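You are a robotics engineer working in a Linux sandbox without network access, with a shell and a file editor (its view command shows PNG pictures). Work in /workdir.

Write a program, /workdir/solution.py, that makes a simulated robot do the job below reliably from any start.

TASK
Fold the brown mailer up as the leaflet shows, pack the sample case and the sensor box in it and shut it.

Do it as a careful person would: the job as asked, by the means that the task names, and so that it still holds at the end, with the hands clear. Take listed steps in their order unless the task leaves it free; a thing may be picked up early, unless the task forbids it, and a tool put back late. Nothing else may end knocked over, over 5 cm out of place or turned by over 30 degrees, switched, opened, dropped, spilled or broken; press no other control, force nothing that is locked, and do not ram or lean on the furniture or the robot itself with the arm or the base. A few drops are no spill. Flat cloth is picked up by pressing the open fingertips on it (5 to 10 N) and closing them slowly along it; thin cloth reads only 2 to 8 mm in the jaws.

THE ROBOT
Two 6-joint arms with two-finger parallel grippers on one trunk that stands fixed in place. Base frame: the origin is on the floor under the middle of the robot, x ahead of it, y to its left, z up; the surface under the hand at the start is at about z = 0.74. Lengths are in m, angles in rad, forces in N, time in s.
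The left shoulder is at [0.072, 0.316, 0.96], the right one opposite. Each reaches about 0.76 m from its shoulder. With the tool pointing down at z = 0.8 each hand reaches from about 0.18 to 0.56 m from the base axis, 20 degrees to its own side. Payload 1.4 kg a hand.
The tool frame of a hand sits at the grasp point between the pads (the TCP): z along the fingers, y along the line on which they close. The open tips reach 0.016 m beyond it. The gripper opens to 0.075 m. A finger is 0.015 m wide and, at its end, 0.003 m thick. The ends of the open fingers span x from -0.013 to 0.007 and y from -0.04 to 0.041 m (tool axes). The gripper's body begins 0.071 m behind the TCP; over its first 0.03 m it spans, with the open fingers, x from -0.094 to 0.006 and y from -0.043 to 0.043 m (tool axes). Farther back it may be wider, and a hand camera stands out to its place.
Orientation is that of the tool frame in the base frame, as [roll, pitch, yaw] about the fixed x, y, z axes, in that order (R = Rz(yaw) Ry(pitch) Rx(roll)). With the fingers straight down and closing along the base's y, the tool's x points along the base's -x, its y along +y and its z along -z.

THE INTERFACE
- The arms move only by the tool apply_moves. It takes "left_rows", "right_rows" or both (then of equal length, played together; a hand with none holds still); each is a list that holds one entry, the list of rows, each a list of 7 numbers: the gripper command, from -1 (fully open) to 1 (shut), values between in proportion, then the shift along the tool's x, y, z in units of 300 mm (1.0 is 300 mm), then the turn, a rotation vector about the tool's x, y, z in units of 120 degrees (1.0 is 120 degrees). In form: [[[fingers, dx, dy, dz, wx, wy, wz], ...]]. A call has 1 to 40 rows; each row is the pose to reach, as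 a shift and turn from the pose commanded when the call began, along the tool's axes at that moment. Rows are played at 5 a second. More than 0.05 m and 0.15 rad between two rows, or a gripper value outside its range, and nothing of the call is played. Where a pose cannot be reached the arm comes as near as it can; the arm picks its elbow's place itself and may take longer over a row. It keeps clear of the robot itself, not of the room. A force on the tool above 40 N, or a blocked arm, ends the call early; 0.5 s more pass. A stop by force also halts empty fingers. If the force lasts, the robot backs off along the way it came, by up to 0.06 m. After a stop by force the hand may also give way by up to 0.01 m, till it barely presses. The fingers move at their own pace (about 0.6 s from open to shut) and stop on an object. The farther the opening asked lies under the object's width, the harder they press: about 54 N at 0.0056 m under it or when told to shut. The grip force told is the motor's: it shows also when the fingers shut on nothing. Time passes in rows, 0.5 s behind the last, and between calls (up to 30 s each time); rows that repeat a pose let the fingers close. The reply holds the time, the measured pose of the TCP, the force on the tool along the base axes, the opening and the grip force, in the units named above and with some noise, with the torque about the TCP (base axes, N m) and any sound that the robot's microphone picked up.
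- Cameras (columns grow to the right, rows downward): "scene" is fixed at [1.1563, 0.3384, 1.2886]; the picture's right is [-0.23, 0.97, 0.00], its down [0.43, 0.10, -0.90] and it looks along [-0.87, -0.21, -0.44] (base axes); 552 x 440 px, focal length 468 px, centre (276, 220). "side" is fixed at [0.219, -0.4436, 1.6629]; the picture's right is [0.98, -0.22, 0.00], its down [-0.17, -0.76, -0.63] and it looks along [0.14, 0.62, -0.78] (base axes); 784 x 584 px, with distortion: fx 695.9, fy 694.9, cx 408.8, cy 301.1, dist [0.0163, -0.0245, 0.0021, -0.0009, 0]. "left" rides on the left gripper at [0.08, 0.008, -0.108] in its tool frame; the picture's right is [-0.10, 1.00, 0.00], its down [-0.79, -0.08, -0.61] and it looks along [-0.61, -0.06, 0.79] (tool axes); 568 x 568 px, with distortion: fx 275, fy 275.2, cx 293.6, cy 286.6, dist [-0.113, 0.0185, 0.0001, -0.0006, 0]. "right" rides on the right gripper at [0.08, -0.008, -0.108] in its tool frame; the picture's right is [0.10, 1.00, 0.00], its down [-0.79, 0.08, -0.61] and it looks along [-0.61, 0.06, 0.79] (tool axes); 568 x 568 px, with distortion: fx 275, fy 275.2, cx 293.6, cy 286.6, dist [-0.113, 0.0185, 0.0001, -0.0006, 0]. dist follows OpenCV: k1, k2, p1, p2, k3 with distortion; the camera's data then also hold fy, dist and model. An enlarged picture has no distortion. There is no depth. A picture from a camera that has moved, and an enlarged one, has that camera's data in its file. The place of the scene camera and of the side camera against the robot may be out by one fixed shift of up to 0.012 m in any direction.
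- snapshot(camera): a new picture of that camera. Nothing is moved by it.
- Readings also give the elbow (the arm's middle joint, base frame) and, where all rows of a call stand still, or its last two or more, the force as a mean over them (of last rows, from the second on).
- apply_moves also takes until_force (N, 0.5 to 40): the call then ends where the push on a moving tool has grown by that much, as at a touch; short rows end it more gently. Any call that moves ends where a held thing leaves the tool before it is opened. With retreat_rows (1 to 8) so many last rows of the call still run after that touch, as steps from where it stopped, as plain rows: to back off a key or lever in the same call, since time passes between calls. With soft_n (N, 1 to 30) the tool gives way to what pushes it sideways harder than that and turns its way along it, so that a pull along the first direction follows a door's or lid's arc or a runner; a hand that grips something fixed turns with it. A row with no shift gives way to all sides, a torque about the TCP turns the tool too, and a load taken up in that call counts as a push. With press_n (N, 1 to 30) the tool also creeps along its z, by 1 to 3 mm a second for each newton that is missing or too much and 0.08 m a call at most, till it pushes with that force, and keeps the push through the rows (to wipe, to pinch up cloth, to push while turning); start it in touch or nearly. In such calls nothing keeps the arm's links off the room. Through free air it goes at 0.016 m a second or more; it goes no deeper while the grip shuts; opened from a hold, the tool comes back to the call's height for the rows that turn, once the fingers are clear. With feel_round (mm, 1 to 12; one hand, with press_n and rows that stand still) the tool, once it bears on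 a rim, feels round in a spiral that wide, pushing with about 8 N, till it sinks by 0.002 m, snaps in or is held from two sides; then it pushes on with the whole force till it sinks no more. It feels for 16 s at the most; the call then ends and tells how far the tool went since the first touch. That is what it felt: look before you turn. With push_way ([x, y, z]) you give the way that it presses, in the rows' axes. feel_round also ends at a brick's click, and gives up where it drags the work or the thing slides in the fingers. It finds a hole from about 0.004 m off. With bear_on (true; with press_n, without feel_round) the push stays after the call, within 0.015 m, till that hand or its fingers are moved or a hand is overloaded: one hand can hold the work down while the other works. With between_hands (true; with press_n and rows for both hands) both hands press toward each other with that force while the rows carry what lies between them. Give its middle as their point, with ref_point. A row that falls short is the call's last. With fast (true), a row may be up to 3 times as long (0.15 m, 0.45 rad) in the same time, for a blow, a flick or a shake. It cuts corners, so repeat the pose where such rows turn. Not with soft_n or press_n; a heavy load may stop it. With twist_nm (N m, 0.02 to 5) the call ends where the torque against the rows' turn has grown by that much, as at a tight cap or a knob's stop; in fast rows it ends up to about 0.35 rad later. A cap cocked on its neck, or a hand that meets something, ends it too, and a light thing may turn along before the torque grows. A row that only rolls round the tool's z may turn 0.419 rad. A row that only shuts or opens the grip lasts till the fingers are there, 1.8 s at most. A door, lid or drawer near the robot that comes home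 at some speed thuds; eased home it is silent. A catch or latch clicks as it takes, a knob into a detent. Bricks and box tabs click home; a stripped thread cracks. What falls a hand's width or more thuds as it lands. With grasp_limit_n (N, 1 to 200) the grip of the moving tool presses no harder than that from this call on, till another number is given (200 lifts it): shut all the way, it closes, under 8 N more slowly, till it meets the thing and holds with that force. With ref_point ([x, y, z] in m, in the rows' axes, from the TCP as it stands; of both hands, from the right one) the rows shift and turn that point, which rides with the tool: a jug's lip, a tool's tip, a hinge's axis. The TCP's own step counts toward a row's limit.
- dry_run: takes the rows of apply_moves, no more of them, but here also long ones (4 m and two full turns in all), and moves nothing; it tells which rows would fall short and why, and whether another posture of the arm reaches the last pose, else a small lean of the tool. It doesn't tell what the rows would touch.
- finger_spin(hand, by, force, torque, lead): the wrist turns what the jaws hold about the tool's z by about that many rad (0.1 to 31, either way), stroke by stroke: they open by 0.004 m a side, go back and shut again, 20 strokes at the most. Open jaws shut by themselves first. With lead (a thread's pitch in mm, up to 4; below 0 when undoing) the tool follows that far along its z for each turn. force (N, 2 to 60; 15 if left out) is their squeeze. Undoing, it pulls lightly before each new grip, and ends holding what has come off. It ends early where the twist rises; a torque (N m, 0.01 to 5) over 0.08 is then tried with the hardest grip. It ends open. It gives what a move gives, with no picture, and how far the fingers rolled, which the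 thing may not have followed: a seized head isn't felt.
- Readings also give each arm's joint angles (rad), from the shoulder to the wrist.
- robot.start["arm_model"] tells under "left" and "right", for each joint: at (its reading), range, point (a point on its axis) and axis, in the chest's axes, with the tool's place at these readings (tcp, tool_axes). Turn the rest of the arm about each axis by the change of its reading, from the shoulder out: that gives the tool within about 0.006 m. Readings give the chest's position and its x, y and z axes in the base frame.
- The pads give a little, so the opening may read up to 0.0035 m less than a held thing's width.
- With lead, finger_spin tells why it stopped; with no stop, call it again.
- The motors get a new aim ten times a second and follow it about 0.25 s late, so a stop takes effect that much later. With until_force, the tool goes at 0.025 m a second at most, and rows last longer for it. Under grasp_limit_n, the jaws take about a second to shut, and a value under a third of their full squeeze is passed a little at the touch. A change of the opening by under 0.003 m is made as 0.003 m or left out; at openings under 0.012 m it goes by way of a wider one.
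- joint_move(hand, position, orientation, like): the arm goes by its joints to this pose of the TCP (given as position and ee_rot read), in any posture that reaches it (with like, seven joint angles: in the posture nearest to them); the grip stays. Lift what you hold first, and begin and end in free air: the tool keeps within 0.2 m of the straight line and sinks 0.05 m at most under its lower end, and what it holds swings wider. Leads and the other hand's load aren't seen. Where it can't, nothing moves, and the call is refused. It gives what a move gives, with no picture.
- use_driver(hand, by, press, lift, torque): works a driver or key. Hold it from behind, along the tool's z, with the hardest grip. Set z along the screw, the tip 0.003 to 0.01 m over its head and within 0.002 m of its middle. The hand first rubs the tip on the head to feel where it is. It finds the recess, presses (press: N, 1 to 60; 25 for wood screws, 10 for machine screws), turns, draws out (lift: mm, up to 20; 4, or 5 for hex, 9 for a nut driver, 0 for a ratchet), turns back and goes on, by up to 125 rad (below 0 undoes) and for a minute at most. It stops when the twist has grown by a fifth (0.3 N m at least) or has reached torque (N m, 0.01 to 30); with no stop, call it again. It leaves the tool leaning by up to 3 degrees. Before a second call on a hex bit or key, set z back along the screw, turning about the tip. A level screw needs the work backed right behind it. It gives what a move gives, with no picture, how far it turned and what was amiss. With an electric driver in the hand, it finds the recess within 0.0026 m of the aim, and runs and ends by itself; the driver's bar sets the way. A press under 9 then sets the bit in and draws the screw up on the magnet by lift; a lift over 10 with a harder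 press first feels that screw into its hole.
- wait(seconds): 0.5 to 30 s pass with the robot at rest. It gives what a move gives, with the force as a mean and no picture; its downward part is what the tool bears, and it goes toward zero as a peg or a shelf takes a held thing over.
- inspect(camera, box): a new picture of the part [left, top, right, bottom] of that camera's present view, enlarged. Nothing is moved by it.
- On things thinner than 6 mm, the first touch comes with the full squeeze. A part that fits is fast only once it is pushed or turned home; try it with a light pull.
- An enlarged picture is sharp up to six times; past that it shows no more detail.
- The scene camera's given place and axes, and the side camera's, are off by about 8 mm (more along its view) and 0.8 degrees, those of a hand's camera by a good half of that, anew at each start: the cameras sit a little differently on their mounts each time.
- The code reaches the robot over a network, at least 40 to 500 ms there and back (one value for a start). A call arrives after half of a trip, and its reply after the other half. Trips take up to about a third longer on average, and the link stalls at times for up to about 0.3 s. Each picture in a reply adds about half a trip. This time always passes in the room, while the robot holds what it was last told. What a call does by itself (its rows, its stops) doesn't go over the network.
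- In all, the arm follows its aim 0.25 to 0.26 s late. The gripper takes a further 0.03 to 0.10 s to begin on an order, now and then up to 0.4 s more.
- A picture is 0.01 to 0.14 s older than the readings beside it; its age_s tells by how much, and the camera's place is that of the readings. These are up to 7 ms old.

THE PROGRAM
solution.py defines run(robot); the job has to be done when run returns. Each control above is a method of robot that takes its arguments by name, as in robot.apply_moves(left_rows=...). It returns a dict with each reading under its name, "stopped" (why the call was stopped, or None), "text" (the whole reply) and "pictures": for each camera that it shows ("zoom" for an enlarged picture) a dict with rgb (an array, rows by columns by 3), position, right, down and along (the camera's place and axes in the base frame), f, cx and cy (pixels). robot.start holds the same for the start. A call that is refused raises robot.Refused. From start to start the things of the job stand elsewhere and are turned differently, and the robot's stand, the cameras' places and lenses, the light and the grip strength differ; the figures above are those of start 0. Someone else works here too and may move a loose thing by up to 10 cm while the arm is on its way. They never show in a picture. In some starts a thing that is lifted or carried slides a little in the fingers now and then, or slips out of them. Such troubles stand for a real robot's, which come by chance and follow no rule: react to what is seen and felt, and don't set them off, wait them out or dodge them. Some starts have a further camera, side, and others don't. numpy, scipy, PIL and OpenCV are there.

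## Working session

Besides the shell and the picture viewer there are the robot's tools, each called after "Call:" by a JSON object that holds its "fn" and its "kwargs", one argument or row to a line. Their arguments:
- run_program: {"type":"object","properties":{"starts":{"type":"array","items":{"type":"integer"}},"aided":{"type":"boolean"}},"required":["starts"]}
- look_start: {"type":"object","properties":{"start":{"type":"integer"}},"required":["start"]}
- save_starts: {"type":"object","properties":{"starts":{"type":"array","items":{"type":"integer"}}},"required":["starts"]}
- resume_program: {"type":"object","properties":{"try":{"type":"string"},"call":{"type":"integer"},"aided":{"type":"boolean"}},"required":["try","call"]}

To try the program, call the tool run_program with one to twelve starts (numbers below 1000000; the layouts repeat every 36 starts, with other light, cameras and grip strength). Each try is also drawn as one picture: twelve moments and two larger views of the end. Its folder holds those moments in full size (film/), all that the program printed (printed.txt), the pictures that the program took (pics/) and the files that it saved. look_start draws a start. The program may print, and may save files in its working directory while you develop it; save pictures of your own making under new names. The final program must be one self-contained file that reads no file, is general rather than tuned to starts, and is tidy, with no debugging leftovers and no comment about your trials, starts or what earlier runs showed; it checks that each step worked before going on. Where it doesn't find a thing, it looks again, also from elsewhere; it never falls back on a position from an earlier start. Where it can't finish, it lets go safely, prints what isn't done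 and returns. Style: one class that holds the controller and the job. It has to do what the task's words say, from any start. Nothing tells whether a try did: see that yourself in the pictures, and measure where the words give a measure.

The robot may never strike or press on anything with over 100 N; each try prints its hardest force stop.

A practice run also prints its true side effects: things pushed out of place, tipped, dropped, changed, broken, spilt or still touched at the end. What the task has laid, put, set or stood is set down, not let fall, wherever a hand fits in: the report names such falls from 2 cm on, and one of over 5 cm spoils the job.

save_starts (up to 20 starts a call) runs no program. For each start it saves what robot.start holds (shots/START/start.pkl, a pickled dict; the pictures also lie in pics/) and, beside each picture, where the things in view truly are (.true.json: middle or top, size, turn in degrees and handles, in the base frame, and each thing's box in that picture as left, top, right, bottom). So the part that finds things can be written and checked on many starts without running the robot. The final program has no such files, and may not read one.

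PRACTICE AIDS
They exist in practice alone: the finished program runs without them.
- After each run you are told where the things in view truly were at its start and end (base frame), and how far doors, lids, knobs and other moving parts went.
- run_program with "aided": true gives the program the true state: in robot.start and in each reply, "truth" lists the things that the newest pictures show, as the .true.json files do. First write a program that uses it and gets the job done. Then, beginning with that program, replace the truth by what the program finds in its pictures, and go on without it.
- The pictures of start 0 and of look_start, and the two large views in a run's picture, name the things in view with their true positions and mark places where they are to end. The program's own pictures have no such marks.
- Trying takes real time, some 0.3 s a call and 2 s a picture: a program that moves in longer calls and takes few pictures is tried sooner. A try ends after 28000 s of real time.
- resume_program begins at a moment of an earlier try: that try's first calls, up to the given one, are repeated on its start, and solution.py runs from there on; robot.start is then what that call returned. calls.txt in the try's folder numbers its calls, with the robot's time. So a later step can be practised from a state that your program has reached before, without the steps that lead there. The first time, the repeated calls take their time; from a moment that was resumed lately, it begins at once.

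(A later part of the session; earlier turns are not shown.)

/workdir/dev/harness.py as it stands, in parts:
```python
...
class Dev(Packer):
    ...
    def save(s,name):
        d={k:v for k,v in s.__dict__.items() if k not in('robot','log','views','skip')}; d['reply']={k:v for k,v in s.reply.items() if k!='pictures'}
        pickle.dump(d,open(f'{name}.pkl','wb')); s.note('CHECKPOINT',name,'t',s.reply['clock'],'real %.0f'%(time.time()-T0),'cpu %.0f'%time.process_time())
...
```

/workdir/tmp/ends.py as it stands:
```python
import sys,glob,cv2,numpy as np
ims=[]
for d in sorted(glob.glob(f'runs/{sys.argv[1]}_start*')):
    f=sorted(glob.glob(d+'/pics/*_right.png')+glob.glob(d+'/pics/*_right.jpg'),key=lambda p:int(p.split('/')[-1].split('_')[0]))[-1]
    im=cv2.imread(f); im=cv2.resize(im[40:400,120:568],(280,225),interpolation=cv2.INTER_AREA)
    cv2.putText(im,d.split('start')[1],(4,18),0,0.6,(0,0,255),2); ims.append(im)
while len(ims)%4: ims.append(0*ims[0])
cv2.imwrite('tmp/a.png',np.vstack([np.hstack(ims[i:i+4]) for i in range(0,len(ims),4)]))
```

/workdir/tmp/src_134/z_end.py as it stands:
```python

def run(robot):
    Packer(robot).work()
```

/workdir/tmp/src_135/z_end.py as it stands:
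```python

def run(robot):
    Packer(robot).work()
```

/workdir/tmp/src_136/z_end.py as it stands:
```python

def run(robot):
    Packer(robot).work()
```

```bash
cd /workdir && ls && cmp solution.py tmp/final_136.py && echo same && python3 tmp/ends.py 136 && ls runs/136_start1068 && cat runs/136_start1068/printed.txt
```

```text
__pycache__
dev
old
pics
runs
shots
solution.py
src
start0
tmp
same
calls.txt
film
film.png
pics
printed.txt
solution.py
Trying again to fold the mailer up: the walls do not stand.
Trying again to fold the mailer up: the front wall is out of reach.
Trying again to fold the mailer up: the front wall is out of reach.
Stopped: the front wall is out of reach. Still to do: fold the mailer up, pack the things, shut the lid.
```

View /workdir/tmp/a.png

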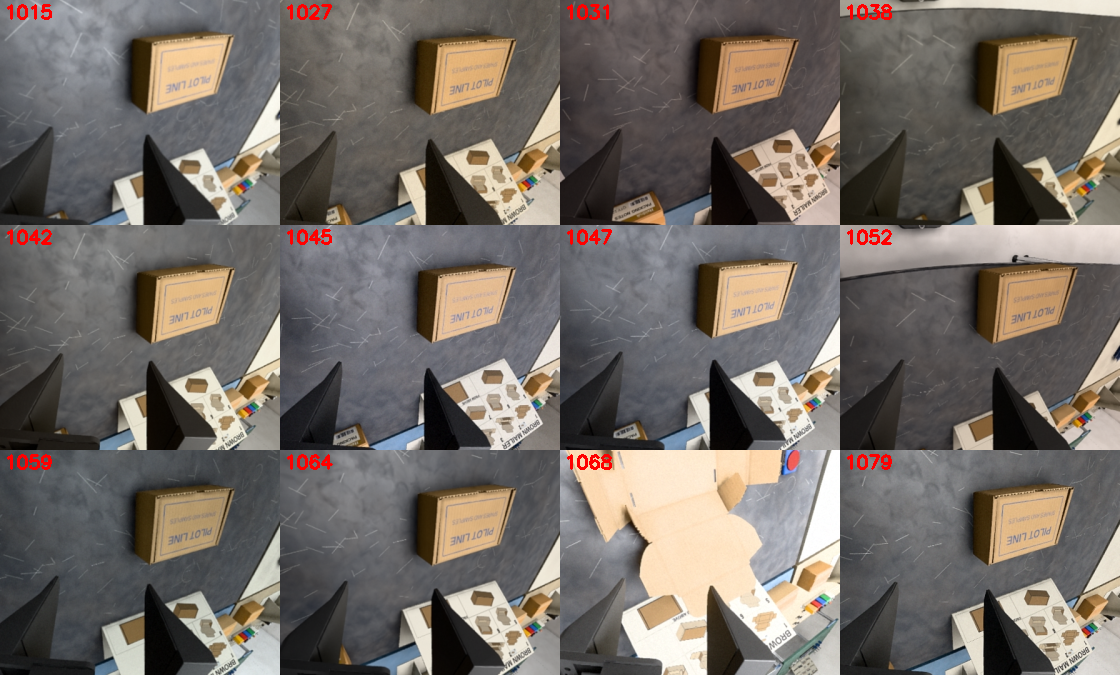

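View /workdir/runs/136_start1068/film.png

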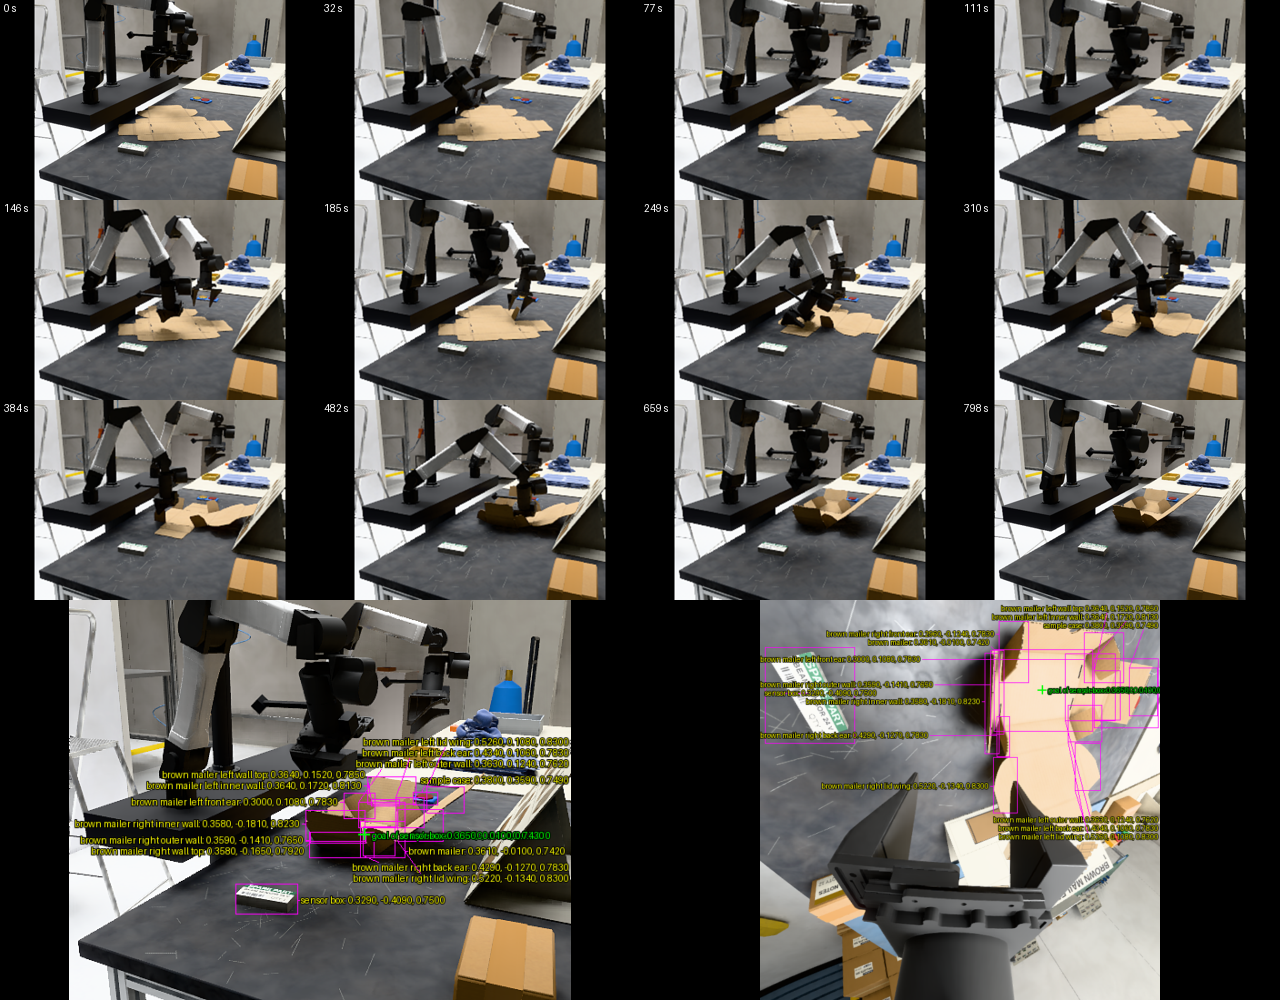

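```bash
cd /workdir && wc -l src/* && cat src/e_walls.py
```

```text
   351 src/a_base.py
   268 src/b_see.py
   491 src/c_ctl.py
   320 src/d_job.py
   294 src/e_fold.py
   276 src/e_walls.py
   144 src/f_pack.py
   177 src/g_shut.py
     3 src/z_end.py
  2324 total

    # ------------------------------------------------------------ the walls

    def crank(self, wall, goal, x=None):
        """With the right hand on its ear, turn the front or back wall up to an angle, bringing the mailer to x.

        The lower the ear lies, the more upright and the farther out the fingers come in, to miss the side wall.
        The mailer is moved late, when the lid has risen clear of what stands behind it.
        """
        def way(pinch):
            return [pinch(*angles) for angles in np.linspace(start, (ear_to, goal), 9)[1:]]

        def poses():
            return self.toward(x, 8, 3) if x else [self.box] * 8

        def entry(pinch, back):
            low = np.clip(66 - self.value(ear), 0, 22)
            return self.shifted(pinch(ear_from + low, start[1], 56, back), low * np.array([1.6, 0, -0.4]))

        ear, (ear_from, ear_to, *spot) = (wall + ' ear', RIGHT), (80, 73, 38, 35) if goal < 70 else (75, 91, 30, 43)
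        start = ear_from, self.value(wall)
        pinches = [self.by_ear(ear, lean_by, 1, *spot) for lean_by in range(-40, 60, 3)]
        pinches = [pinch for pinch in pinches if from_table(pinch(ear_to, goal)[0]) > 6]
        pinch = self.choose(pinches, lambda pinch: {RIGHT: [
            entry(pinch, 30 if wall == 'front' else 18), entry(pinch, 0), pinch(*start),
            *self.along(way(pinch), poses())[3::4]]}, np.inf)
        if pinch is None and goal > 80 and start[1] < 26:
            self.crease_wall(wall, 76)
            return self.crank(wall, goal, x)
        if pinch is None:
            raise RuntimeError(f'the {wall} wall is out of reach')
        self.face(RIGHT, entry(pinch, 30))
        self.take(RIGHT, entry(pinch, 0), pinch(*start, 44), pinch(*start))
        self.haul({RIGHT: way(pinch)}, poses(), push={RIGHT: -5 * Z}, late=True, step=8)
        self.rep(RIGHT,'top')
        self.expect({wall: goal}, 4)
        return pinch

    def crease_wall(self, wall, goal, x=None):
        """Bend the front or back wall up so that it stays raised, and leave the mailer at x."""
        rest = 0.55 * goal - (10 if wall == 'back' else 5)
        if x:
            if self.value(wall) > 0.6 * rest and abs(self.value('mailer')[0] - x) < 12:
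                return
            self.retire(LEFT)
        pinch = self.crank(wall, goal, x)
        self.go(RIGHT, *[pinch(*angles) for angles in np.linspace((73, goal), (85, rest), 4)[1:3]], step=10, hold=0)
        self.release(RIGHT, pinch(85, rest + 2), back=30)
        self.expect({wall: rest}, 4)
        self.expect({(wall + ' ear', RIGHT): 64})
        self.retire(RIGHT)
        self.sight(RIGHT, {}, {wall: 0})
        if self.value(wall) < 0.6 * rest:
            raise RuntimeError(f'the {wall} wall does not stay up')

    def level(self):
        """Press down the floor of a blank that has tipped onto its lid."""
        hold = self.holder(LEFT, [self.rest(RIGHT)], aside=0)
        if hold is None:
            raise RuntimeError('the blank is out of reach')
        self.travel(LEFT, self.shifted(hold, 90 * Z))
        self.go(LEFT, hold, step=4, hold=0)
        self.press(LEFT, -4 * Z, hold=6)
        self.believe('tilt', 0, 0.01)
        self.ease_off(LEFT, 90)
        self.retire(LEFT)
        self.doubt('mailer', NUDGED)
        self.sight(LEFT)

    def raise_front(self):
        """Get a finger under the front wall, sweep it up, pinch it, and so bring the mailer to its place."""
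        def arc(angle, radius, tilt, z):
            (cos, sin), (ahead, out) = polar(angle), polar(tilt)
            R = frame((-0.27, out, -ahead), X)
            return self.at((72, -66.5 - radius * cos, radius * sin + z), R, OPEN, TIP - np.sign(R[1, 1]) * OPEN / 2 * Y)

        def pinch(angle, gap=0):
            waypoint = self.pinching('front', {'front': angle}, (72, -99.5), (-0.27, 1), (1, 0), gap)
            return self.shifted(waypoint, folded('front', {'front': angle})[:3, 2] * max(gap / 2 - 1.5, 0))

        def entry():
            if self.value('front') > 35:
                return (arc(35, 80, 10, 50), arc(35, 78, 25, 15), arc(30, 70, 25, 2), arc(28, 55, 25, 2),
                        arc(25, 45, 25, 2))
            return arc(0, 72, 10, 70), arc(0, 72, 25, 25), arc(0, 70, 25, 6), arc(0, 55, 25, 6), arc(10, 50, 25, 4)

        hold = self.holder(LEFT, [entry()[2], arc(65, 42, 25, 2), pinch(93)], aside=0)
        if hold is None:
            raise RuntimeError('the front wall is out of reach')
        self.approach({LEFT: self.shifted(hold, 25 * Z), RIGHT: entry()[0]})
        self.bear_down(LEFT, hold, 25)
        self.doubt('mailer', NUDGED / 2)
        self.sight(RIGHT)
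        self.go(RIGHT, *entry()[1:3], step=12, hold=0)
        self.go(RIGHT, *entry()[3:], step=6, hold=0)
        self.go(RIGHT, arc(25, 42, 25, 2), arc(35, 42, 25, 2), step=6, push=(0, 3, 3), hold=0)
        self.peek(RIGHT,'swept')
        self.go(RIGHT, *[arc(angle, 42, 25, 2) for angle in (45, 55, 65)], step=6, push=(0, 5, 2.5))
        self.peek(RIGHT,'swept')
        self.go(RIGHT, *[pinch(65, gap) for gap in (60, 45, 30, 15, 0)], step=4, hold=3)
        self.peek(RIGHT,'pinch')
        self.check_pinch(RIGHT)
        self.go(RIGHT, *map(pinch, (75, 85, 93)), step=6, push=(0, 2, -6))
        self.peek(RIGHT,'up')
        self.trim[RIGHT] = self.lag(RIGHT) * Z
        self.go(RIGHT, pinch(97), push=-3 * Z)
        self.ease_off(LEFT, 90)
        self.expect({'front': 92}, 3)
        self.expect({('front ear', s): 84 for s in SIDES})
        self.haul({RIGHT: [pinch(97)] * 2}, self.toward(self.tray_x, 2), step=8)
        self.peek(RIGHT,'hauled')
        self.settle(RIGHT, (1, 1, 0), 18)
        self.go(RIGHT, pinch(97), push=-10 * Z, hold=3)
        self.peek(RIGHT,'hauled')

    def straddle(self, s, height=0, roll=0, gap=68):
        """The waypoint at which the slanted edges of the open fingers lie across the top of a side of the mailer."""
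        R = about(X, roll) @ lean(-s * X, 30 * s)
        edge = np.array([-28, -np.sign(R[1, 1]) * (gap / 2 + 2), -11])
        return self.at((107 * s, -gap / 2 - 2, 60 + height), R, gap, edge)

    def stand_walls(self):
        """Stand the front and back walls up; the left hand keeps them so by bearing on their ears.

        It comes down from inside, the way that the side wall under it yields. At the end it spreads
        its fingers a little, so that the walls don't lean into the way of the other side wall.
        """
        self.raise_front()
        self.travel(LEFT, self.straddle(LEFT, 70, 14))
        self.sight(LEFT)
        self.go(LEFT, self.shifted(self.straddle(LEFT, 42, 14), 40 * X), hold=0)
        self.go(LEFT, self.straddle(LEFT, 12, 14), step=8)
        self.rep(LEFT,'over')
        self.settle(LEFT, (1, 1, 0))
        self.go(LEFT, self.straddle(LEFT, 0, 14), step=4, hold=0)
        self.press(LEFT, -12 * Z)
        self.rep(LEFT,'press')
        self.grip(RIGHT, 50, push=NO_PUSH)
        self.go(RIGHT, self.by(RIGHT, (25, 0, 70)))
        self.doubt('front', 4)
        self.crank('back', 91)
        self.go(LEFT, self.straddle(LEFT), turn=2.3, push=-24 * Z, hold=3)
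        self.rep(LEFT,'both')
        self.grip(RIGHT, 24, hold=4, push=NO_PUSH)
        self.go(RIGHT, self.by(RIGHT, (0, -5, 50)), self.at((125, -10, 150), lean(TOWARD_ROBOT, 10, -20), 24), step=15)
        self.grip(LEFT, OPEN)
        self.expect({'front': 89, 'back': 90}, 2)
        self.expect({ear: 84 for ear in EARS})
        for panel in TOP:
            self.doubt(panel, 3)
        self.sight(RIGHT)
        if min(self.value('front'), self.value('back')) < 83:
            raise RuntimeError('the walls do not stand')

    def astride(self, s, x, z, tilt, gap):
        """The waypoint that has the inner fingertip at x, z over a side of the mailer, the wrist tilted outward."""
        R = frame((-s * polar(tilt)[1], 0.34, -polar(tilt)[0]), TOWARD_ROBOT)
        return self.at((s * x, -12, z), R, gap, TIP - np.sign(s * R[0, 1]) * gap / 2 * Y)

    def rolled(self, s):
        """Whether a side wall has been rolled before and has kept its bend."""
        return self.value(('ridge', s)) + self.value(('inner', s)) > 50

    def roll_side(self, s):
        """Turn a side wall up and roll its inner half over the ears; a slanted finger presses the ridge down."""
        def finger(*where):
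            return self.astride(s, *where)

        def on_wall(outer, fold, tilt, gap, off=1):
            x, _, z = carried(folded(('inner', s), side_wall(s, outer, fold)), (198 * s, 0, -off))
            return finger(s * x, z, tilt, gap)

        self.face(s, finger(215, 170, 20, 45))
        if self.value(('outer', s)) < 20:
            raise RuntimeError(f'the {NAME[s]} side wall has been pressed flat')
        if not self.rolled(s):
            self.go(s, finger(225, 90, 42, 45), step=30, hold=0)
            self.go(s, on_wall(max(35, self.value(('outer', s))), 7, 42, 45, 8), step=15, hold=0)
            self.go(s, on_wall(65, 10, 42, 45), on_wall(80, 14, 45, 48), on_wall(91, 20, 48, 50), step=8)
            self.rep(s,'upright')
            self.go(s, *[on_wall(91, fold, 55, 52) for fold in (28, 36, 45)], step=6, push=(-3 * s, 0, -4))
        else:
            self.go(s, finger(125, 140, 42, OPEN), finger(118, 85, 42, OPEN), hold=0)
            self.go(s, finger(95, 86, 42, OPEN), finger(56, 102, 42, OPEN), step=8)
            self.peek(s,'upright')
            self.go(s, finger(80, 70, 55, 56), step=6, push=(-3 * s, 0, -2))
        self.peek(s,'level')
        self.go(s, finger(86, 60, 58, 52), step=4, push=(-3 * s, 0, -5), hold=0)
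        self.press(s, (-4 * s, 0, -14))
        self.peek(s,'ridge')
        self.go(s, finger(86, 57, 30, 44), finger(86, 48, 5, 36), step=5, push=(-s, 0, -5), hold=0)
        self.peek(s,'past')
        self.go(s, finger(84, 26, 0, 39), step=4, push=-4 * Z)
        self.rep(s,'deep')

    def push_tabs(self, s):
        """Squeeze a rolled side wall together, and bear down with a grip so light that the pads drag its tabs home."""
        self.go(s, self.astride(s, 89, 26, 0, 31), self.astride(s, 93, 26, 0, 23), self.astride(s, 105, 26, 0, 0),
                step=30, hold=5, push=NO_PUSH)
        for _ in range(4):
            self.grip(s, 0, hold=5, grasp_limit_n=16)
            self.note('grip',self.read_gap(s),self.reply[NAME[s]+'_finger_force'])
            if self.read_gap(s) < 9.8 and self.reply[NAME[s] + '_finger_force'] < 25:
                break
            self.grip(s, self.read_gap(s) + 5, hold=2, grasp_limit_n=200)
            self.grip(s, 0, hold=5)
        self.heard, height = '', self.fingertip(s)[2]
        for force, squeeze in ((24, 16), (34, 16), (34, 10)):
            if 'click' not in self.heard and self.fingertip(s)[2] > height - 12:
                self.go(s, self.by(s), push=(4 * s, force / 4, -force), hold=5, grasp_limit_n=squeeze)
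                self.peek(s,force); self.note(self.reply[NAME[s]+'_force'],self.reply[NAME[s]+'_finger_force'],self.fingertip(s)[2])
        self.go(s, self.astride(s, 105, self.fingertip(s)[2], 0, 0), push=NO_PUSH, hold=2)
        self.grip(s, 30, grasp_limit_n=200)
        self.go(s, self.astride(s, 90, 95, 0, 30), hold=0)

    def seat(self, s):
        """Bear down on a rolled side wall, which presses its tabs home and holds the mailer."""
        self.travel(s, self.straddle(s, 40, gap=64), self.straddle(s, 22, gap=64))
        self.go(s, self.straddle(s, 8, gap=64), step=5, hold=0)
        self.press(s, -26 * Z, hold=4)
        self.peek(s,'seat'); self.note(self.reply[NAME[s]+'_force'])

    def unseat(self, s):
        self.press(s, NO_PUSH)
        self.go(s, self.by(s, (0, -10, 50)), self.by(s, (40 * s, -20, 100)))

    def latched(self, s):
        """Whether a side wall stays up by itself; it and what it holds then count as fixed."""
        if min(self.value(('outer', s)), self.value('front'), self.value('back')) > 80:
            held = {name: angle for name, angle in TRAY.items() if name[-1] != -s}
            self.locked.update(held)
            self.expect(held, 0.5)
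        return ('outer', s) in self.locked

    def latch(self, s):
        """Roll a side wall in and lock it, while the other hand holds the mailer."""
        for _ in range(3):
            self.roll_side(s)
            self.push_tabs(s)
            self.expect(side_wall(s, 90, 90), 3)
            self.expect({(ear, s): 90 for ear in ('front ear', 'back ear')}, 1)
            for panel in TOP:
                self.doubt(panel, 2)
            self.seat(s)
            self.unseat(s)
            self.sight(s, {}, side_wall(s, 48, 54))
            if self.latched(s):
                return
        raise RuntimeError(f'the {NAME[s]} side wall does not stay locked')

    def fold_tray(self):
        """Stand the front and back walls up, and lock the side walls over their ears."""
        if not self.latched(RIGHT):
            if self.value('tilt') > 8:
                self.level()
            if self.value('front') < 35:
                if not self.lies_at(self.wall_x, 10):
                    self.place_blank()
                self.crease_wall('back', 63, self.wall_x)
                self.crease_wall('front', 42, self.wall_x)
            elif not self.lies_at(self.tray_x + 5, 2.5):
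                self.crease_wall('back', 88, self.tray_x + 5)
            for s in SIDES:
                if self.value(('outer', s)) < 30 and not self.rolled(s):
                    self.crease(('outer', s))
            for s in SIDES:
                self.ease_off(s)
            self.stand_walls()
            self.latch(RIGHT)
        if not self.latched(LEFT):
            self.seat(RIGHT)
            self.press(RIGHT, -17 * Z)
            if self.push[LEFT].any():
                self.unseat(LEFT)
            self.latch(LEFT)
            self.unseat(RIGHT)
```

```bash
cd /workdir && ls runs/136_start1068/pics | grep png | tail -30; wc -l runs/136_start1068/calls.txt; tail -120 runs/136_start1068/calls.txt | cut -c1-110; cat tmp/v.py
```

```text
231_left.png
241_left.png
250_right.png
267_left.png
279_right.png
288_right.png
296_right.png
299_right.png
301_right.png
303_right.png
306_left.png
308_left.png
310_left.png
312_left.png
318_right.png
320_right.png
322_right.png
324_right.png
327_left.png
329_left.png
331_left.png
334_left.png
340_right.png
342_right.png
344_right.png
346_right.png
349_left.png
351_left.png
353_left.png
355_left.png
313 runs/136_start1068/calls.txt
194 452.4 s apply_moves
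195 452.6 s snapshot
196 456.8 s apply_moves
197 458.3 s apply_moves
198 460.7 s apply_moves
199 462.3 s apply_moves
200 463.9 s apply_moves
201 467.1 s apply_moves
202 474.5 s apply_moves
203 479.1 s apply_moves
204 479.4 s snapshot
205 481.9 s apply_moves
206 483.3 s apply_moves
207 493.2 s apply_moves
208 496.5 s apply_moves
209 497.7 s apply_moves
210 499.4 s apply_moves
211 501.0 s apply_moves
212 501.2 s snapshot
213 504.0 s apply_moves
214 505.7 s apply_moves
215 507.5 s apply_moves
216 509.7 s apply_moves
217 513.5 s apply_moves
218 515.8 s apply_moves
219 517.0 s apply_moves
220 518.4 s apply_moves
221 520.1 s apply_moves
222 522.3 s apply_moves
223 523.6 s apply_moves
224 525.0 s apply_moves
225 526.4 s apply_moves
226 527.9 s apply_moves
227 531.8 s apply_moves
228 532.0 s snapshot
229 533.8 s apply_moves
230 536.1 s apply_moves
231 537.5 s apply_moves
232 538.9 s apply_moves
233 540.2 s apply_moves
234 541.6 s apply_moves
235 543.2 s apply_moves
236 544.8 s apply_moves
237 546.5 s apply_moves
238 552.4 s apply_moves
239 552.7 s snapshot
240 555.3 s apply_moves
241 557.3 s apply_moves
242 563.1 s apply_moves
243 565.8 s apply_moves
244 567.6 s apply_moves
245 571.2 s apply_moves
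246 573.1 s apply_moves
247 573.4 s snapshot
248 575.5 s apply_moves
249 577.3 s apply_moves
250 579.4 s apply_moves
251 581.2 s apply_moves
252 584.7 s apply_moves
253 591.0 s apply_moves
254 594.4 s apply_moves
255 594.7 s snapshot
256 598.8 s apply_moves
257 599.1 s snapshot
258 601.6 s apply_moves
259 601.9 s snapshot
260 606.7 s apply_moves
261 607.0 s snapshot
262 609.2 s apply_moves
263 612.6 s apply_moves
264 612.8 s snapshot
265 617.0 s apply_moves
266 617.3 s snapshot
267 619.9 s apply_moves
268 620.1 s snapshot
269 625.0 s apply_moves
270 625.2 s snapshot
271 627.4 s apply_moves
272 658.5 s apply_moves
273 659.7 s apply_moves
274 663.1 s apply_moves
275 663.4 s snapshot
276 667.8 s apply_moves
277 668.0 s snapshot
278 670.6 s apply_moves
279 670.9 s snapshot
280 675.7 s apply_moves
281 675.9 s snapshot
282 678.1 s apply_moves
283 681.7 s apply_moves
284 682.0 s snapshot
285 686.2 s apply_moves
286 686.4 s snapshot
287 689.0 s apply_moves
288 689.2 s snapshot
289 694.0 s apply_moves
290 694.3 s snapshot
291 696.5 s apply_moves
292 727.6 s apply_moves
293 728.8 s apply_moves
294 732.2 s apply_moves
295 732.5 s snapshot
296 736.7 s apply_moves
297 737.0 s snapshot
298 739.5 s apply_moves
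299 739.8 s snapshot
300 744.6 s apply_moves
301 744.9 s snapshot
302 747.1 s apply_moves
303 750.6 s apply_moves
304 750.9 s snapshot
305 755.1 s apply_moves
306 755.3 s snapshot
307 757.9 s apply_moves
308 758.2 s snapshot
309 763.0 s apply_moves
310 763.2 s snapshot
311 765.4 s apply_moves
312 796.6 s apply_moves
313 797.8 s apply_moves
import sys
exec(''.join(open(f'/workdir/src/{n}.py').read() for n in('a_base','b_see','c_ctl'))); exec(open('/workdir/dev/vis.py').read())
ims=[]
for n in sys.argv[2:]:
    b,h,p=restore(glob.glob(f'/workdir/runs/{sys.argv[1].replace(":","_start") if ":" in sys.argv[1] else sys.argv[1]+"_*"}/looks/{int(n):04d}.pkl')[0]); b.state=b.d.get('after',b.state)
    ims.append(overlay(p,b.camera(p),b.scene))
sheet(ims,min(len(ims),2 if len(ims)==4 else 3),int(os.environ.get('PW',568)))
```

```bash
cd /workdir && cat src/e_fold.py
```

```text
    # ------------------------------------------------------------ the flat blank

    def holder(self, s, busy, line=0, aside=45):
        """A waypoint for pressing the blank down near a line y = const, with room for the other hand, or None."""
        def pressing(x, y, out, ahead, roll):
            R = lean(about(Z, s * roll) @ -X, ahead, -s * out)
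            return pose(R, carried(self.box, (x, y, CARD)) + 7 * np.hypot(*R[:2, 2]) * Z - R @ TIP), 0

        def ways(waypoint):
            beyond = self.bearable(s, waypoint[0], -28 * Z)[1], 0
            return {s: [self.shifted(waypoint, 45 * Z), waypoint, beyond], -s: busy}

        spots = np.vstack([grid((-80, -45, 0, 45, 80), (-98, -45, 0, 45, 98, 165)), grid((-140, 140), (-40, 0, 40))])
        usual = -aside * s * self.box[1, :2]
        spots = [(x, y, np.linalg.norm(usual - (x, y))) for x, y in spots if abs(y - line) < 95
                 and leeway(inverse(s, pressing(x, y, 20, 0, 0)[0])) > -0.25]
        variants = sorted(itertools.product(spots, (20, 30, 10, 40, 0), (0, -15, 15, -30), (0, -45, 45)),
                          key=lambda v: v[0][2] / 4 + abs(v[1] - 20) + abs(v[2]) + abs(v[3]) / 3)
        holds = (pressing(x, y, *rest) for (x, y, _), *rest in variants)
        return self.choose((hold for hold in holds if self.bearable(s, hold[0], -28 * Z)[0][2] < -18
                            and self.clearance(s, [self.shifted(hold, 25 * Z)], SIDE_WALLS + EARS) > 12), ways, 30)

    def bear_down(self, s, waypoint, force):
        self.travel(s, (pose(p=25 * Z) @ waypoint[0], 0))
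        self.go(s, waypoint, step=6, hold=0)
        self.press(s, -force * Z)

    def ease_off(self, s, height=45):
        if self.push[s].any():
            self.press(s, NO_PUSH, hold=2)
            self.go(s, self.by(s, height * Z), hold=0)

    def prying(self, panel, flip, lean_by):
        """Waypoints of the outer of the open fingers for each phase of creasing an ear or a side wall.

        The finger lifts the card by friction on its end face, about the fold nearest to the edge. Once
        that fold has taken a set, the finger gets under the card and sweeps the whole panel over.
        """
        (hinge, edge, radius, slant, top, *_), out = CREASES[panel], panel[1] * X

        def arc(angle, radius, tilt=5, z=0, knee=0):
            (cos, sin), R = polar(angle), lean(flip * TOWARD_ROBOT, panel[1] * tilt, lean_by)
            point = hinge + knee * out + (radius - knee) * (cos * out + sin * Z) + (z + 5 * abs(R[1, 2])) * Z
            return self.at(point, R, OPEN, TIP + np.sign(R[:, 1] @ out) * OPEN / 2 * Y)

        lift = [arc(angle, edge, knee=max(0, edge - 66)) for angle in (12, 24, 37, 50)]
        sweep = [arc(angle, radius, slant, 3 + slant / 10) for angle in np.linspace(0, top, 10)]
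        return {'hover': [arc(self.value(panel) / 2, edge + 16, z=30)],
                'touch': [arc(0, edge + 12, z=12), arc(0, edge + 9, z=-1), arc(0, edge, z=-1)],
                'ease': [arc(0, edge, z=4)], 'lift': lift[:2], 'bend': lift[2:],
                'sweep': [arc(35, edge + 25), arc(15, edge + 25, slant), arc(0, edge + 15, slant, 8), *sweep],
                'leave': [*sweep[-2:4:-1], arc(50, edge + 15, slant), arc(55, edge + 30, 15, 10)]}

    def plan_crease(self, panel):
        """Hand, its phases and the other hand's hold for creasing a panel where the blank lies, or None."""
        def busy(phases):
            return [*phases['hover'], phases['touch'][-1], *phases['sweep'][:3], phases['sweep'][-1]]

        hinge = CREASES[panel][0]
        for s in sorted(SIDES, key=lambda t: np.linalg.norm(SHOULDER[t] - carried(self.box, hinge * (1.4, 1, 0)))):
            ways = (self.prying(panel, flip, lean_by) for lean_by in (0, 10, -10, 20, -20, 30, -30) for flip in SIDES)
            phases = self.choose(ways, lambda phases: {s: busy(phases)})
            held = self.push[-s].any() and abs(self.fingertip(-s)[1] - hinge[1]) < 102
            if phases and held and self.spare({s: busy(phases), -s: [self.by(-s)]}) > 20:
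                return s, phases, self.by(-s)
            hold = phases and self.holder(-s, busy(phases), hinge[1])
            if hold:
                return s, phases, hold
        return None

    def creased(self, panel):
        return self.value(panel) > 0.75 * CREASES[panel][-1]

    def pry(self, s, phases, out, force, nearer):
        """Lift a flat panel by its edge; tells whether the edge held the finger back to the end."""
        *down, edge = phases['touch']
        self.go(s, *[self.shifted(waypoint, -nearer * out) for waypoint in down], edge, step=3, hold=0)
        self.press(s, -force * out - 2 * Z)
        for phase, down, step in (('ease', 0.2, 0.7), ('lift', 0.2, 8), ('bend', 0.55, 8)):
            self.rep(s,phase)
            if self.lag(s) @ out < -11:
                return False
            self.go(s, *phases[phase], push=-force * unit(out + down * Z), step=step, hold=0)
        self.rep(s,'pried')
        return self.lag(s) @ out > -11

    def crease(self, panel):
        """While one hand holds the blank down, lift an ear or a side wall by its edge and bend it till it stays up.

        Later tries push harder, or come down nearer to the card, as the table's edge may catch the finger.
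        """
        out, (*_, least, rest) = panel[1] * X, CREASES[panel]
        for harder, nearer in ((0, 0), (1.5, 0), (1.5, 6), (3, 0), (0, 6)):
            plan = self.plan_crease(panel)
            if plan is None:
                raise RuntimeError(f'the {panel[0]} is out of reach')
            s, phases, hold = plan
            before = np.linalg.inv(self.box)
            if not (self.push[-s].any() and np.allclose(hold[0], self.aim(-s))):
                for t in SIDES:
                    self.ease_off(t)
                self.approach({s: self.shifted(*phases['hover'], 30 * Z), -s: self.shifted(hold, 25 * Z)})
                self.sight(-s)
                self.bear_down(-s, (self.box @ before @ hold[0], 0), 28)
            self.travel(s, *phases['hover'])
            self.doubt('mailer', NUDGED)
            self.sight(s)
            phases = {name: [(self.box @ before @ T, gap) for T, gap in way] for name, way in phases.items()}
            if self.value(panel) < 10 and not self.pry(s, phases, out, least + harder, nearer):
                self.go(s, *phases['hover'], push=NO_PUSH)
                self.sight(s)
            self.go(s, *phases['sweep'][:3], push=NO_PUSH, hold=0)
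            self.rep(s,'set')
            self.go(s, *phases['sweep'][3:], step=10)
            self.rep(s,'swept')
            self.go(s, *phases['leave'], step=15)
            self.expect({panel: rest}, 8)
            if panel in EARS:
                self.doubt(PANELS[panel][0], 1)
            else:
                self.believe(panel, rest, 4)
                self.expect({('ridge', panel[1]): 4.5, ('inner', panel[1]): 11}, 1.5)
            self.sight(s, {}, {panel: rest / 2}, {panel: 5})
            if self.creased(panel):
                return
        raise RuntimeError(f'the {panel[0]} does not stay up')

    def by_ear(self, ear, lean_by, flip=1, depth=35, along=35):
        """Waypoints, by the angles of the ear and its wall, for a hand that pinches an ear from its free end."""
        wall, s = ear[0].split()[0], ear[1]
        point = s * (105 + depth), (66.5 + along) * (1 if wall == 'back' else -1)
        way = np.array([-s, -1]) * polar(lean_by)

        def pinch(angle, wall_angle=self.value(wall), gap=0, back=0):
            return self.pinching(ear, {wall: wall_angle, ear: angle}, point, way, (0, -flip), gap, back)

        return pinch

    def face(self, s, waypoint):
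        """Go to a waypoint just short of the mailer, and look from there."""
        self.travel(s, waypoint)
        self.doubt('mailer', NUDGED / 2)
        return self.sight(s)

    def take(self, s, *way):
        """Bring the open fingers about a panel, and close them on it at the last waypoint."""
        self.go(s, *way[:-1], step=10, hold=0)
        self.go(s, way[-1], hold=4)
        self.rep(s,'pinch')
        self.check_pinch(s)

    def check_pinch(self, s):
        if not 0.8 < self.read_gap(s) < 5:
            raise RuntimeError('the fingers missed the card')

    def release(self, s, waypoint, gap=56, back=45):
        self.go(s, waypoint, step=10, hold=0)
        self.go(s, (waypoint[0], gap), push=NO_PUSH, hold=3)
        self.go(s, self.by(s, back=back))

    def along(self, way, poses):
        """Waypoints that keep their place on the mailer while it goes through poses."""
        return [(pose_ @ np.linalg.inv(self.box) @ T, gap) for (T, gap), pose_ in zip(way, poses)]

    def lies_at(self, x, slack):
        """Whether the mailer lies square before the robot, x away."""
        miss = self.value('mailer') - (x, 0, -90)
        return (abs(np.r_[miss[:2], wrapped(miss[2])]) < slack * np.array([7, 12, 2.5])).all()

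    def toward(self, x, count, lateness=1):
        """Poses of the mailer on its way to lying square before the robot, x away."""
        now = self.value('mailer')
        way = np.array([x - now[0], -now[1], wrapped(-90 - now[2])])
        return [planar(*now + way * (k / count) ** lateness) for k in range(1, count + 1)]

    def haul(self, ways, poses, **options):
        """Take the mailer, which the hands pinch, through poses on the table, and the hands through waypoints on it."""
        self.move({s: self.along(way, poses) for s, way in ways.items()}, **{'step': 14, 'turn': 4, **options})
        self.state[SCENE][:3] = flat(poses[-1])
        self.doubt('mailer', NUDGED * 1.5)

    def plan_haul(self, plan):
        """The ear, hand and pinch that take the blank farthest along a plan, the ear's angle, and how far."""
        offers = []
        for ear in EARS:
            raised, cramped = self.value(ear) > 50, False
            if not raised:
                on_table = carried(self.box, CREASES[ear][0] + 65 * ear[1] * X)[0] > self.depth - 530
                s, phases, _ = on_table and self.plan_crease(ear) or (None, None, None)
                if not phases:
                    continue
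                cramped = self.spare({s: phases['sweep']}) < 14
            for lean_by, angle, flip, s in itertools.product((0, 15, -15, 30, -30), (85, 65, 105), SIDES, SIDES):
                pinch = self.by_ear(ear, lean_by, flip)
                way = [[pinch(angle), pinch(75, gap=56, back=45)], [pinch(angle), pinch(angle, gap=56, back=45)]]
                if self.clearance(s, [*way[0], *way[1], pinch(75, gap=56)], SIDE_WALLS) < 3:
                    continue
                count = len([*itertools.takewhile(lambda T: self.spare(
                    {s: self.along(way[T is not plan[0]], [T, T])}) > 15, plan)])
                merit = count / (1 + 3 * cramped) - (not raised) * min(2, count / 3)
                offers.append((merit, ear, s, pinch, angle, count))
                if count == len(plan):
                    break
        offers = [offer for offer in offers if offer[-1] >= min(len(plan), 5)]
        return max(offers, key=by_score)[1:] if offers else None

    def shoves(self, goal):
        """Pushes on the blank's rim, as the fingertip's track and the blank's poses, the most helpful first."""
        offers, items = [], placed(self.scene)
        for x, y, u, v in RIM:
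            point, way = np.array([x, y, 0]), -np.array([u, v, 0])
            turn = np.cross(point - PIVOT, way)[2] / 150 ** 2
            step = pose(p=PIVOT) @ planar(*way[:2], np.degrees(turn)) @ pose(p=-PIVOT)
            step = np.linalg.matrix_power(step, int(20 / (1 + (150 * turn) ** 2)))
            poses = [self.box]
            while len(poses) < 7:
                poses.append(poses[-1] @ step)
                outline = carried(poses[-1], OUTLINE)
                if outline[:, 0].max() > self.depth - 5 or min(
                        from_things(np.c_[outline, np.zeros(len(outline))], items)[len(PANELS):]) < 12:
                    break
                track = np.array([carried(self.box, point - 20 * way), *[carried(T, point - 5 * way) for T in poses]])
                if sample(self.table, table_cell(track)).min() > 15 and len(poses) > 2:
                    offers.append((np.square(outline - carried(goal, OUTLINE)).mean(), track, poses[-1]))
        return [offer[1:] for offer in sorted(offers, key=by_score)]

    def shove(self, goal):
        """Push the blank some way toward a pose with the shut fingertips, which trail on the table."""
        for track, after in self.shoves(goal):
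            def trailing(s, tilt, roll):
                R = lean(about(Z, roll) @ unit(SHOULDER[s] - track[0]), *tilt * unit(track[-1] - track[0])[:2])
                return s, [(pose(R, point + 7 * np.hypot(*R[:2, 2]) * Z - R @ TIP), 0) for point in track]

            variants = itertools.starmap(trailing, itertools.product(SIDES, (12, 24), (0, 60, -60)))
            s, way = self.choose(variants, lambda variant: dict([variant])) or (None, None)
            if way and self.headroom(s, pose(p=30 * Z) @ way[0][0], 0) > 15:
                break
        else:
            raise RuntimeError('the blank is out of reach')
        self.retire(-s)
        self.bear_down(s, way[0], 2.5)
        self.rep(s,'down')
        self.go(s, *way[1:], step=7)
        self.rep(s,'shoved')
        self.ease_off(s)
        self.retire(s)
        place, _ = self.search('blank', [self.shoot(t) for t in SIDES], flat(after), (70, 70, 25))
        self.believe('mailer', place, (10, 10, 3))
        for t in SIDES:
            self.sight(t)

    def place_blank(self, slack=1):
        """Bring the flat blank before the robot with its lid pointing away, leading it by a raised ear."""
        goal = np.array([self.flat_x, 0, -90])
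        for _ in range(16):
            if self.lies_at(self.flat_x, slack):
                return
            slack = 1
            self.tell=False
            plan = self.slide_plan(goal)
            for t in SIDES:
                self.ease_off(t)
            offer = self.plan_haul(plan)
            if offer is None:
                self.note('shove',self.value('mailer'))
                self.shove(plan[:7][-1])
                continue
            ear, s, pinch, angle, count = offer
            self.tell=True; self.note('haul',ear,s,angle,count,len(self.slide_plan(goal)))
            if not self.creased(ear):
                self.crease(ear)
            for t in SIDES:
                self.ease_off(t)
            self.retire(-s)
            self.face(s, pinch(75, gap=56, back=45))
            self.take(s, pinch(75, gap=56), pinch(75))
            self.go(s, pinch(angle), hold=0)
            self.haul({s: [pinch(angle)] * count}, self.slide_plan(goal)[:count], hold=2)
            self.rep(s,'hauled')
            self.release(s, pinch(angle))
            self.doubt(ear, 5)
            self.sight(s)
        raise RuntimeError('the blank does not come into place')

    def crease_blank(self):
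        """Place the blank, and crease its ears."""
        self.place_blank()
        for ear in EARS:
            if not self.creased(ear):
                self.place_blank(3)
                self.crease(ear)
        for s in SIDES:
            self.ease_off(s)
```

```bash
cd /workdir && python3 - <<'E'
from PIL import Image
import glob
fs=['231_left','241_left','250_right','267_left','279_right','288_right']
ims=[Image.open(f'runs/136_start1068/pics/{f}.png').convert('RGB').resize((520,520)) for f in fs]
S=Image.new('RGB',(1560,1040))
for i,im in enumerate(ims): S.paste(im,(i%3*520,i//3*520))
S.save('tmp/a.png')
E
cat dev/mk.sh; cat dev/exp.py
```

```text
# usage: sh dev/mk.sh "run/checkpoint" "stage()" ...
F=$1; shift
(echo "import os; os.environ['OMP_NUM_THREADS']=os.environ['OPENBLAS_NUM_THREADS']='1'"; cat src/[a-y]_*.py src/z_end.py dev/harness.py dev/exp.py) > solution.py
python3 - "$F" "$@" >> solution.py <<'Q'
import sys; print('FROM=%r; STAGES=%r'%(sys.argv[1],sys.argv[2:]))
Q
python3 -m py_compile solution.py
[ -n "$F" ] && python3 -c "import pickle;print('resume at call',pickle.load(open('/workdir/runs/$F.pkl','rb'))['n'])"
true
```

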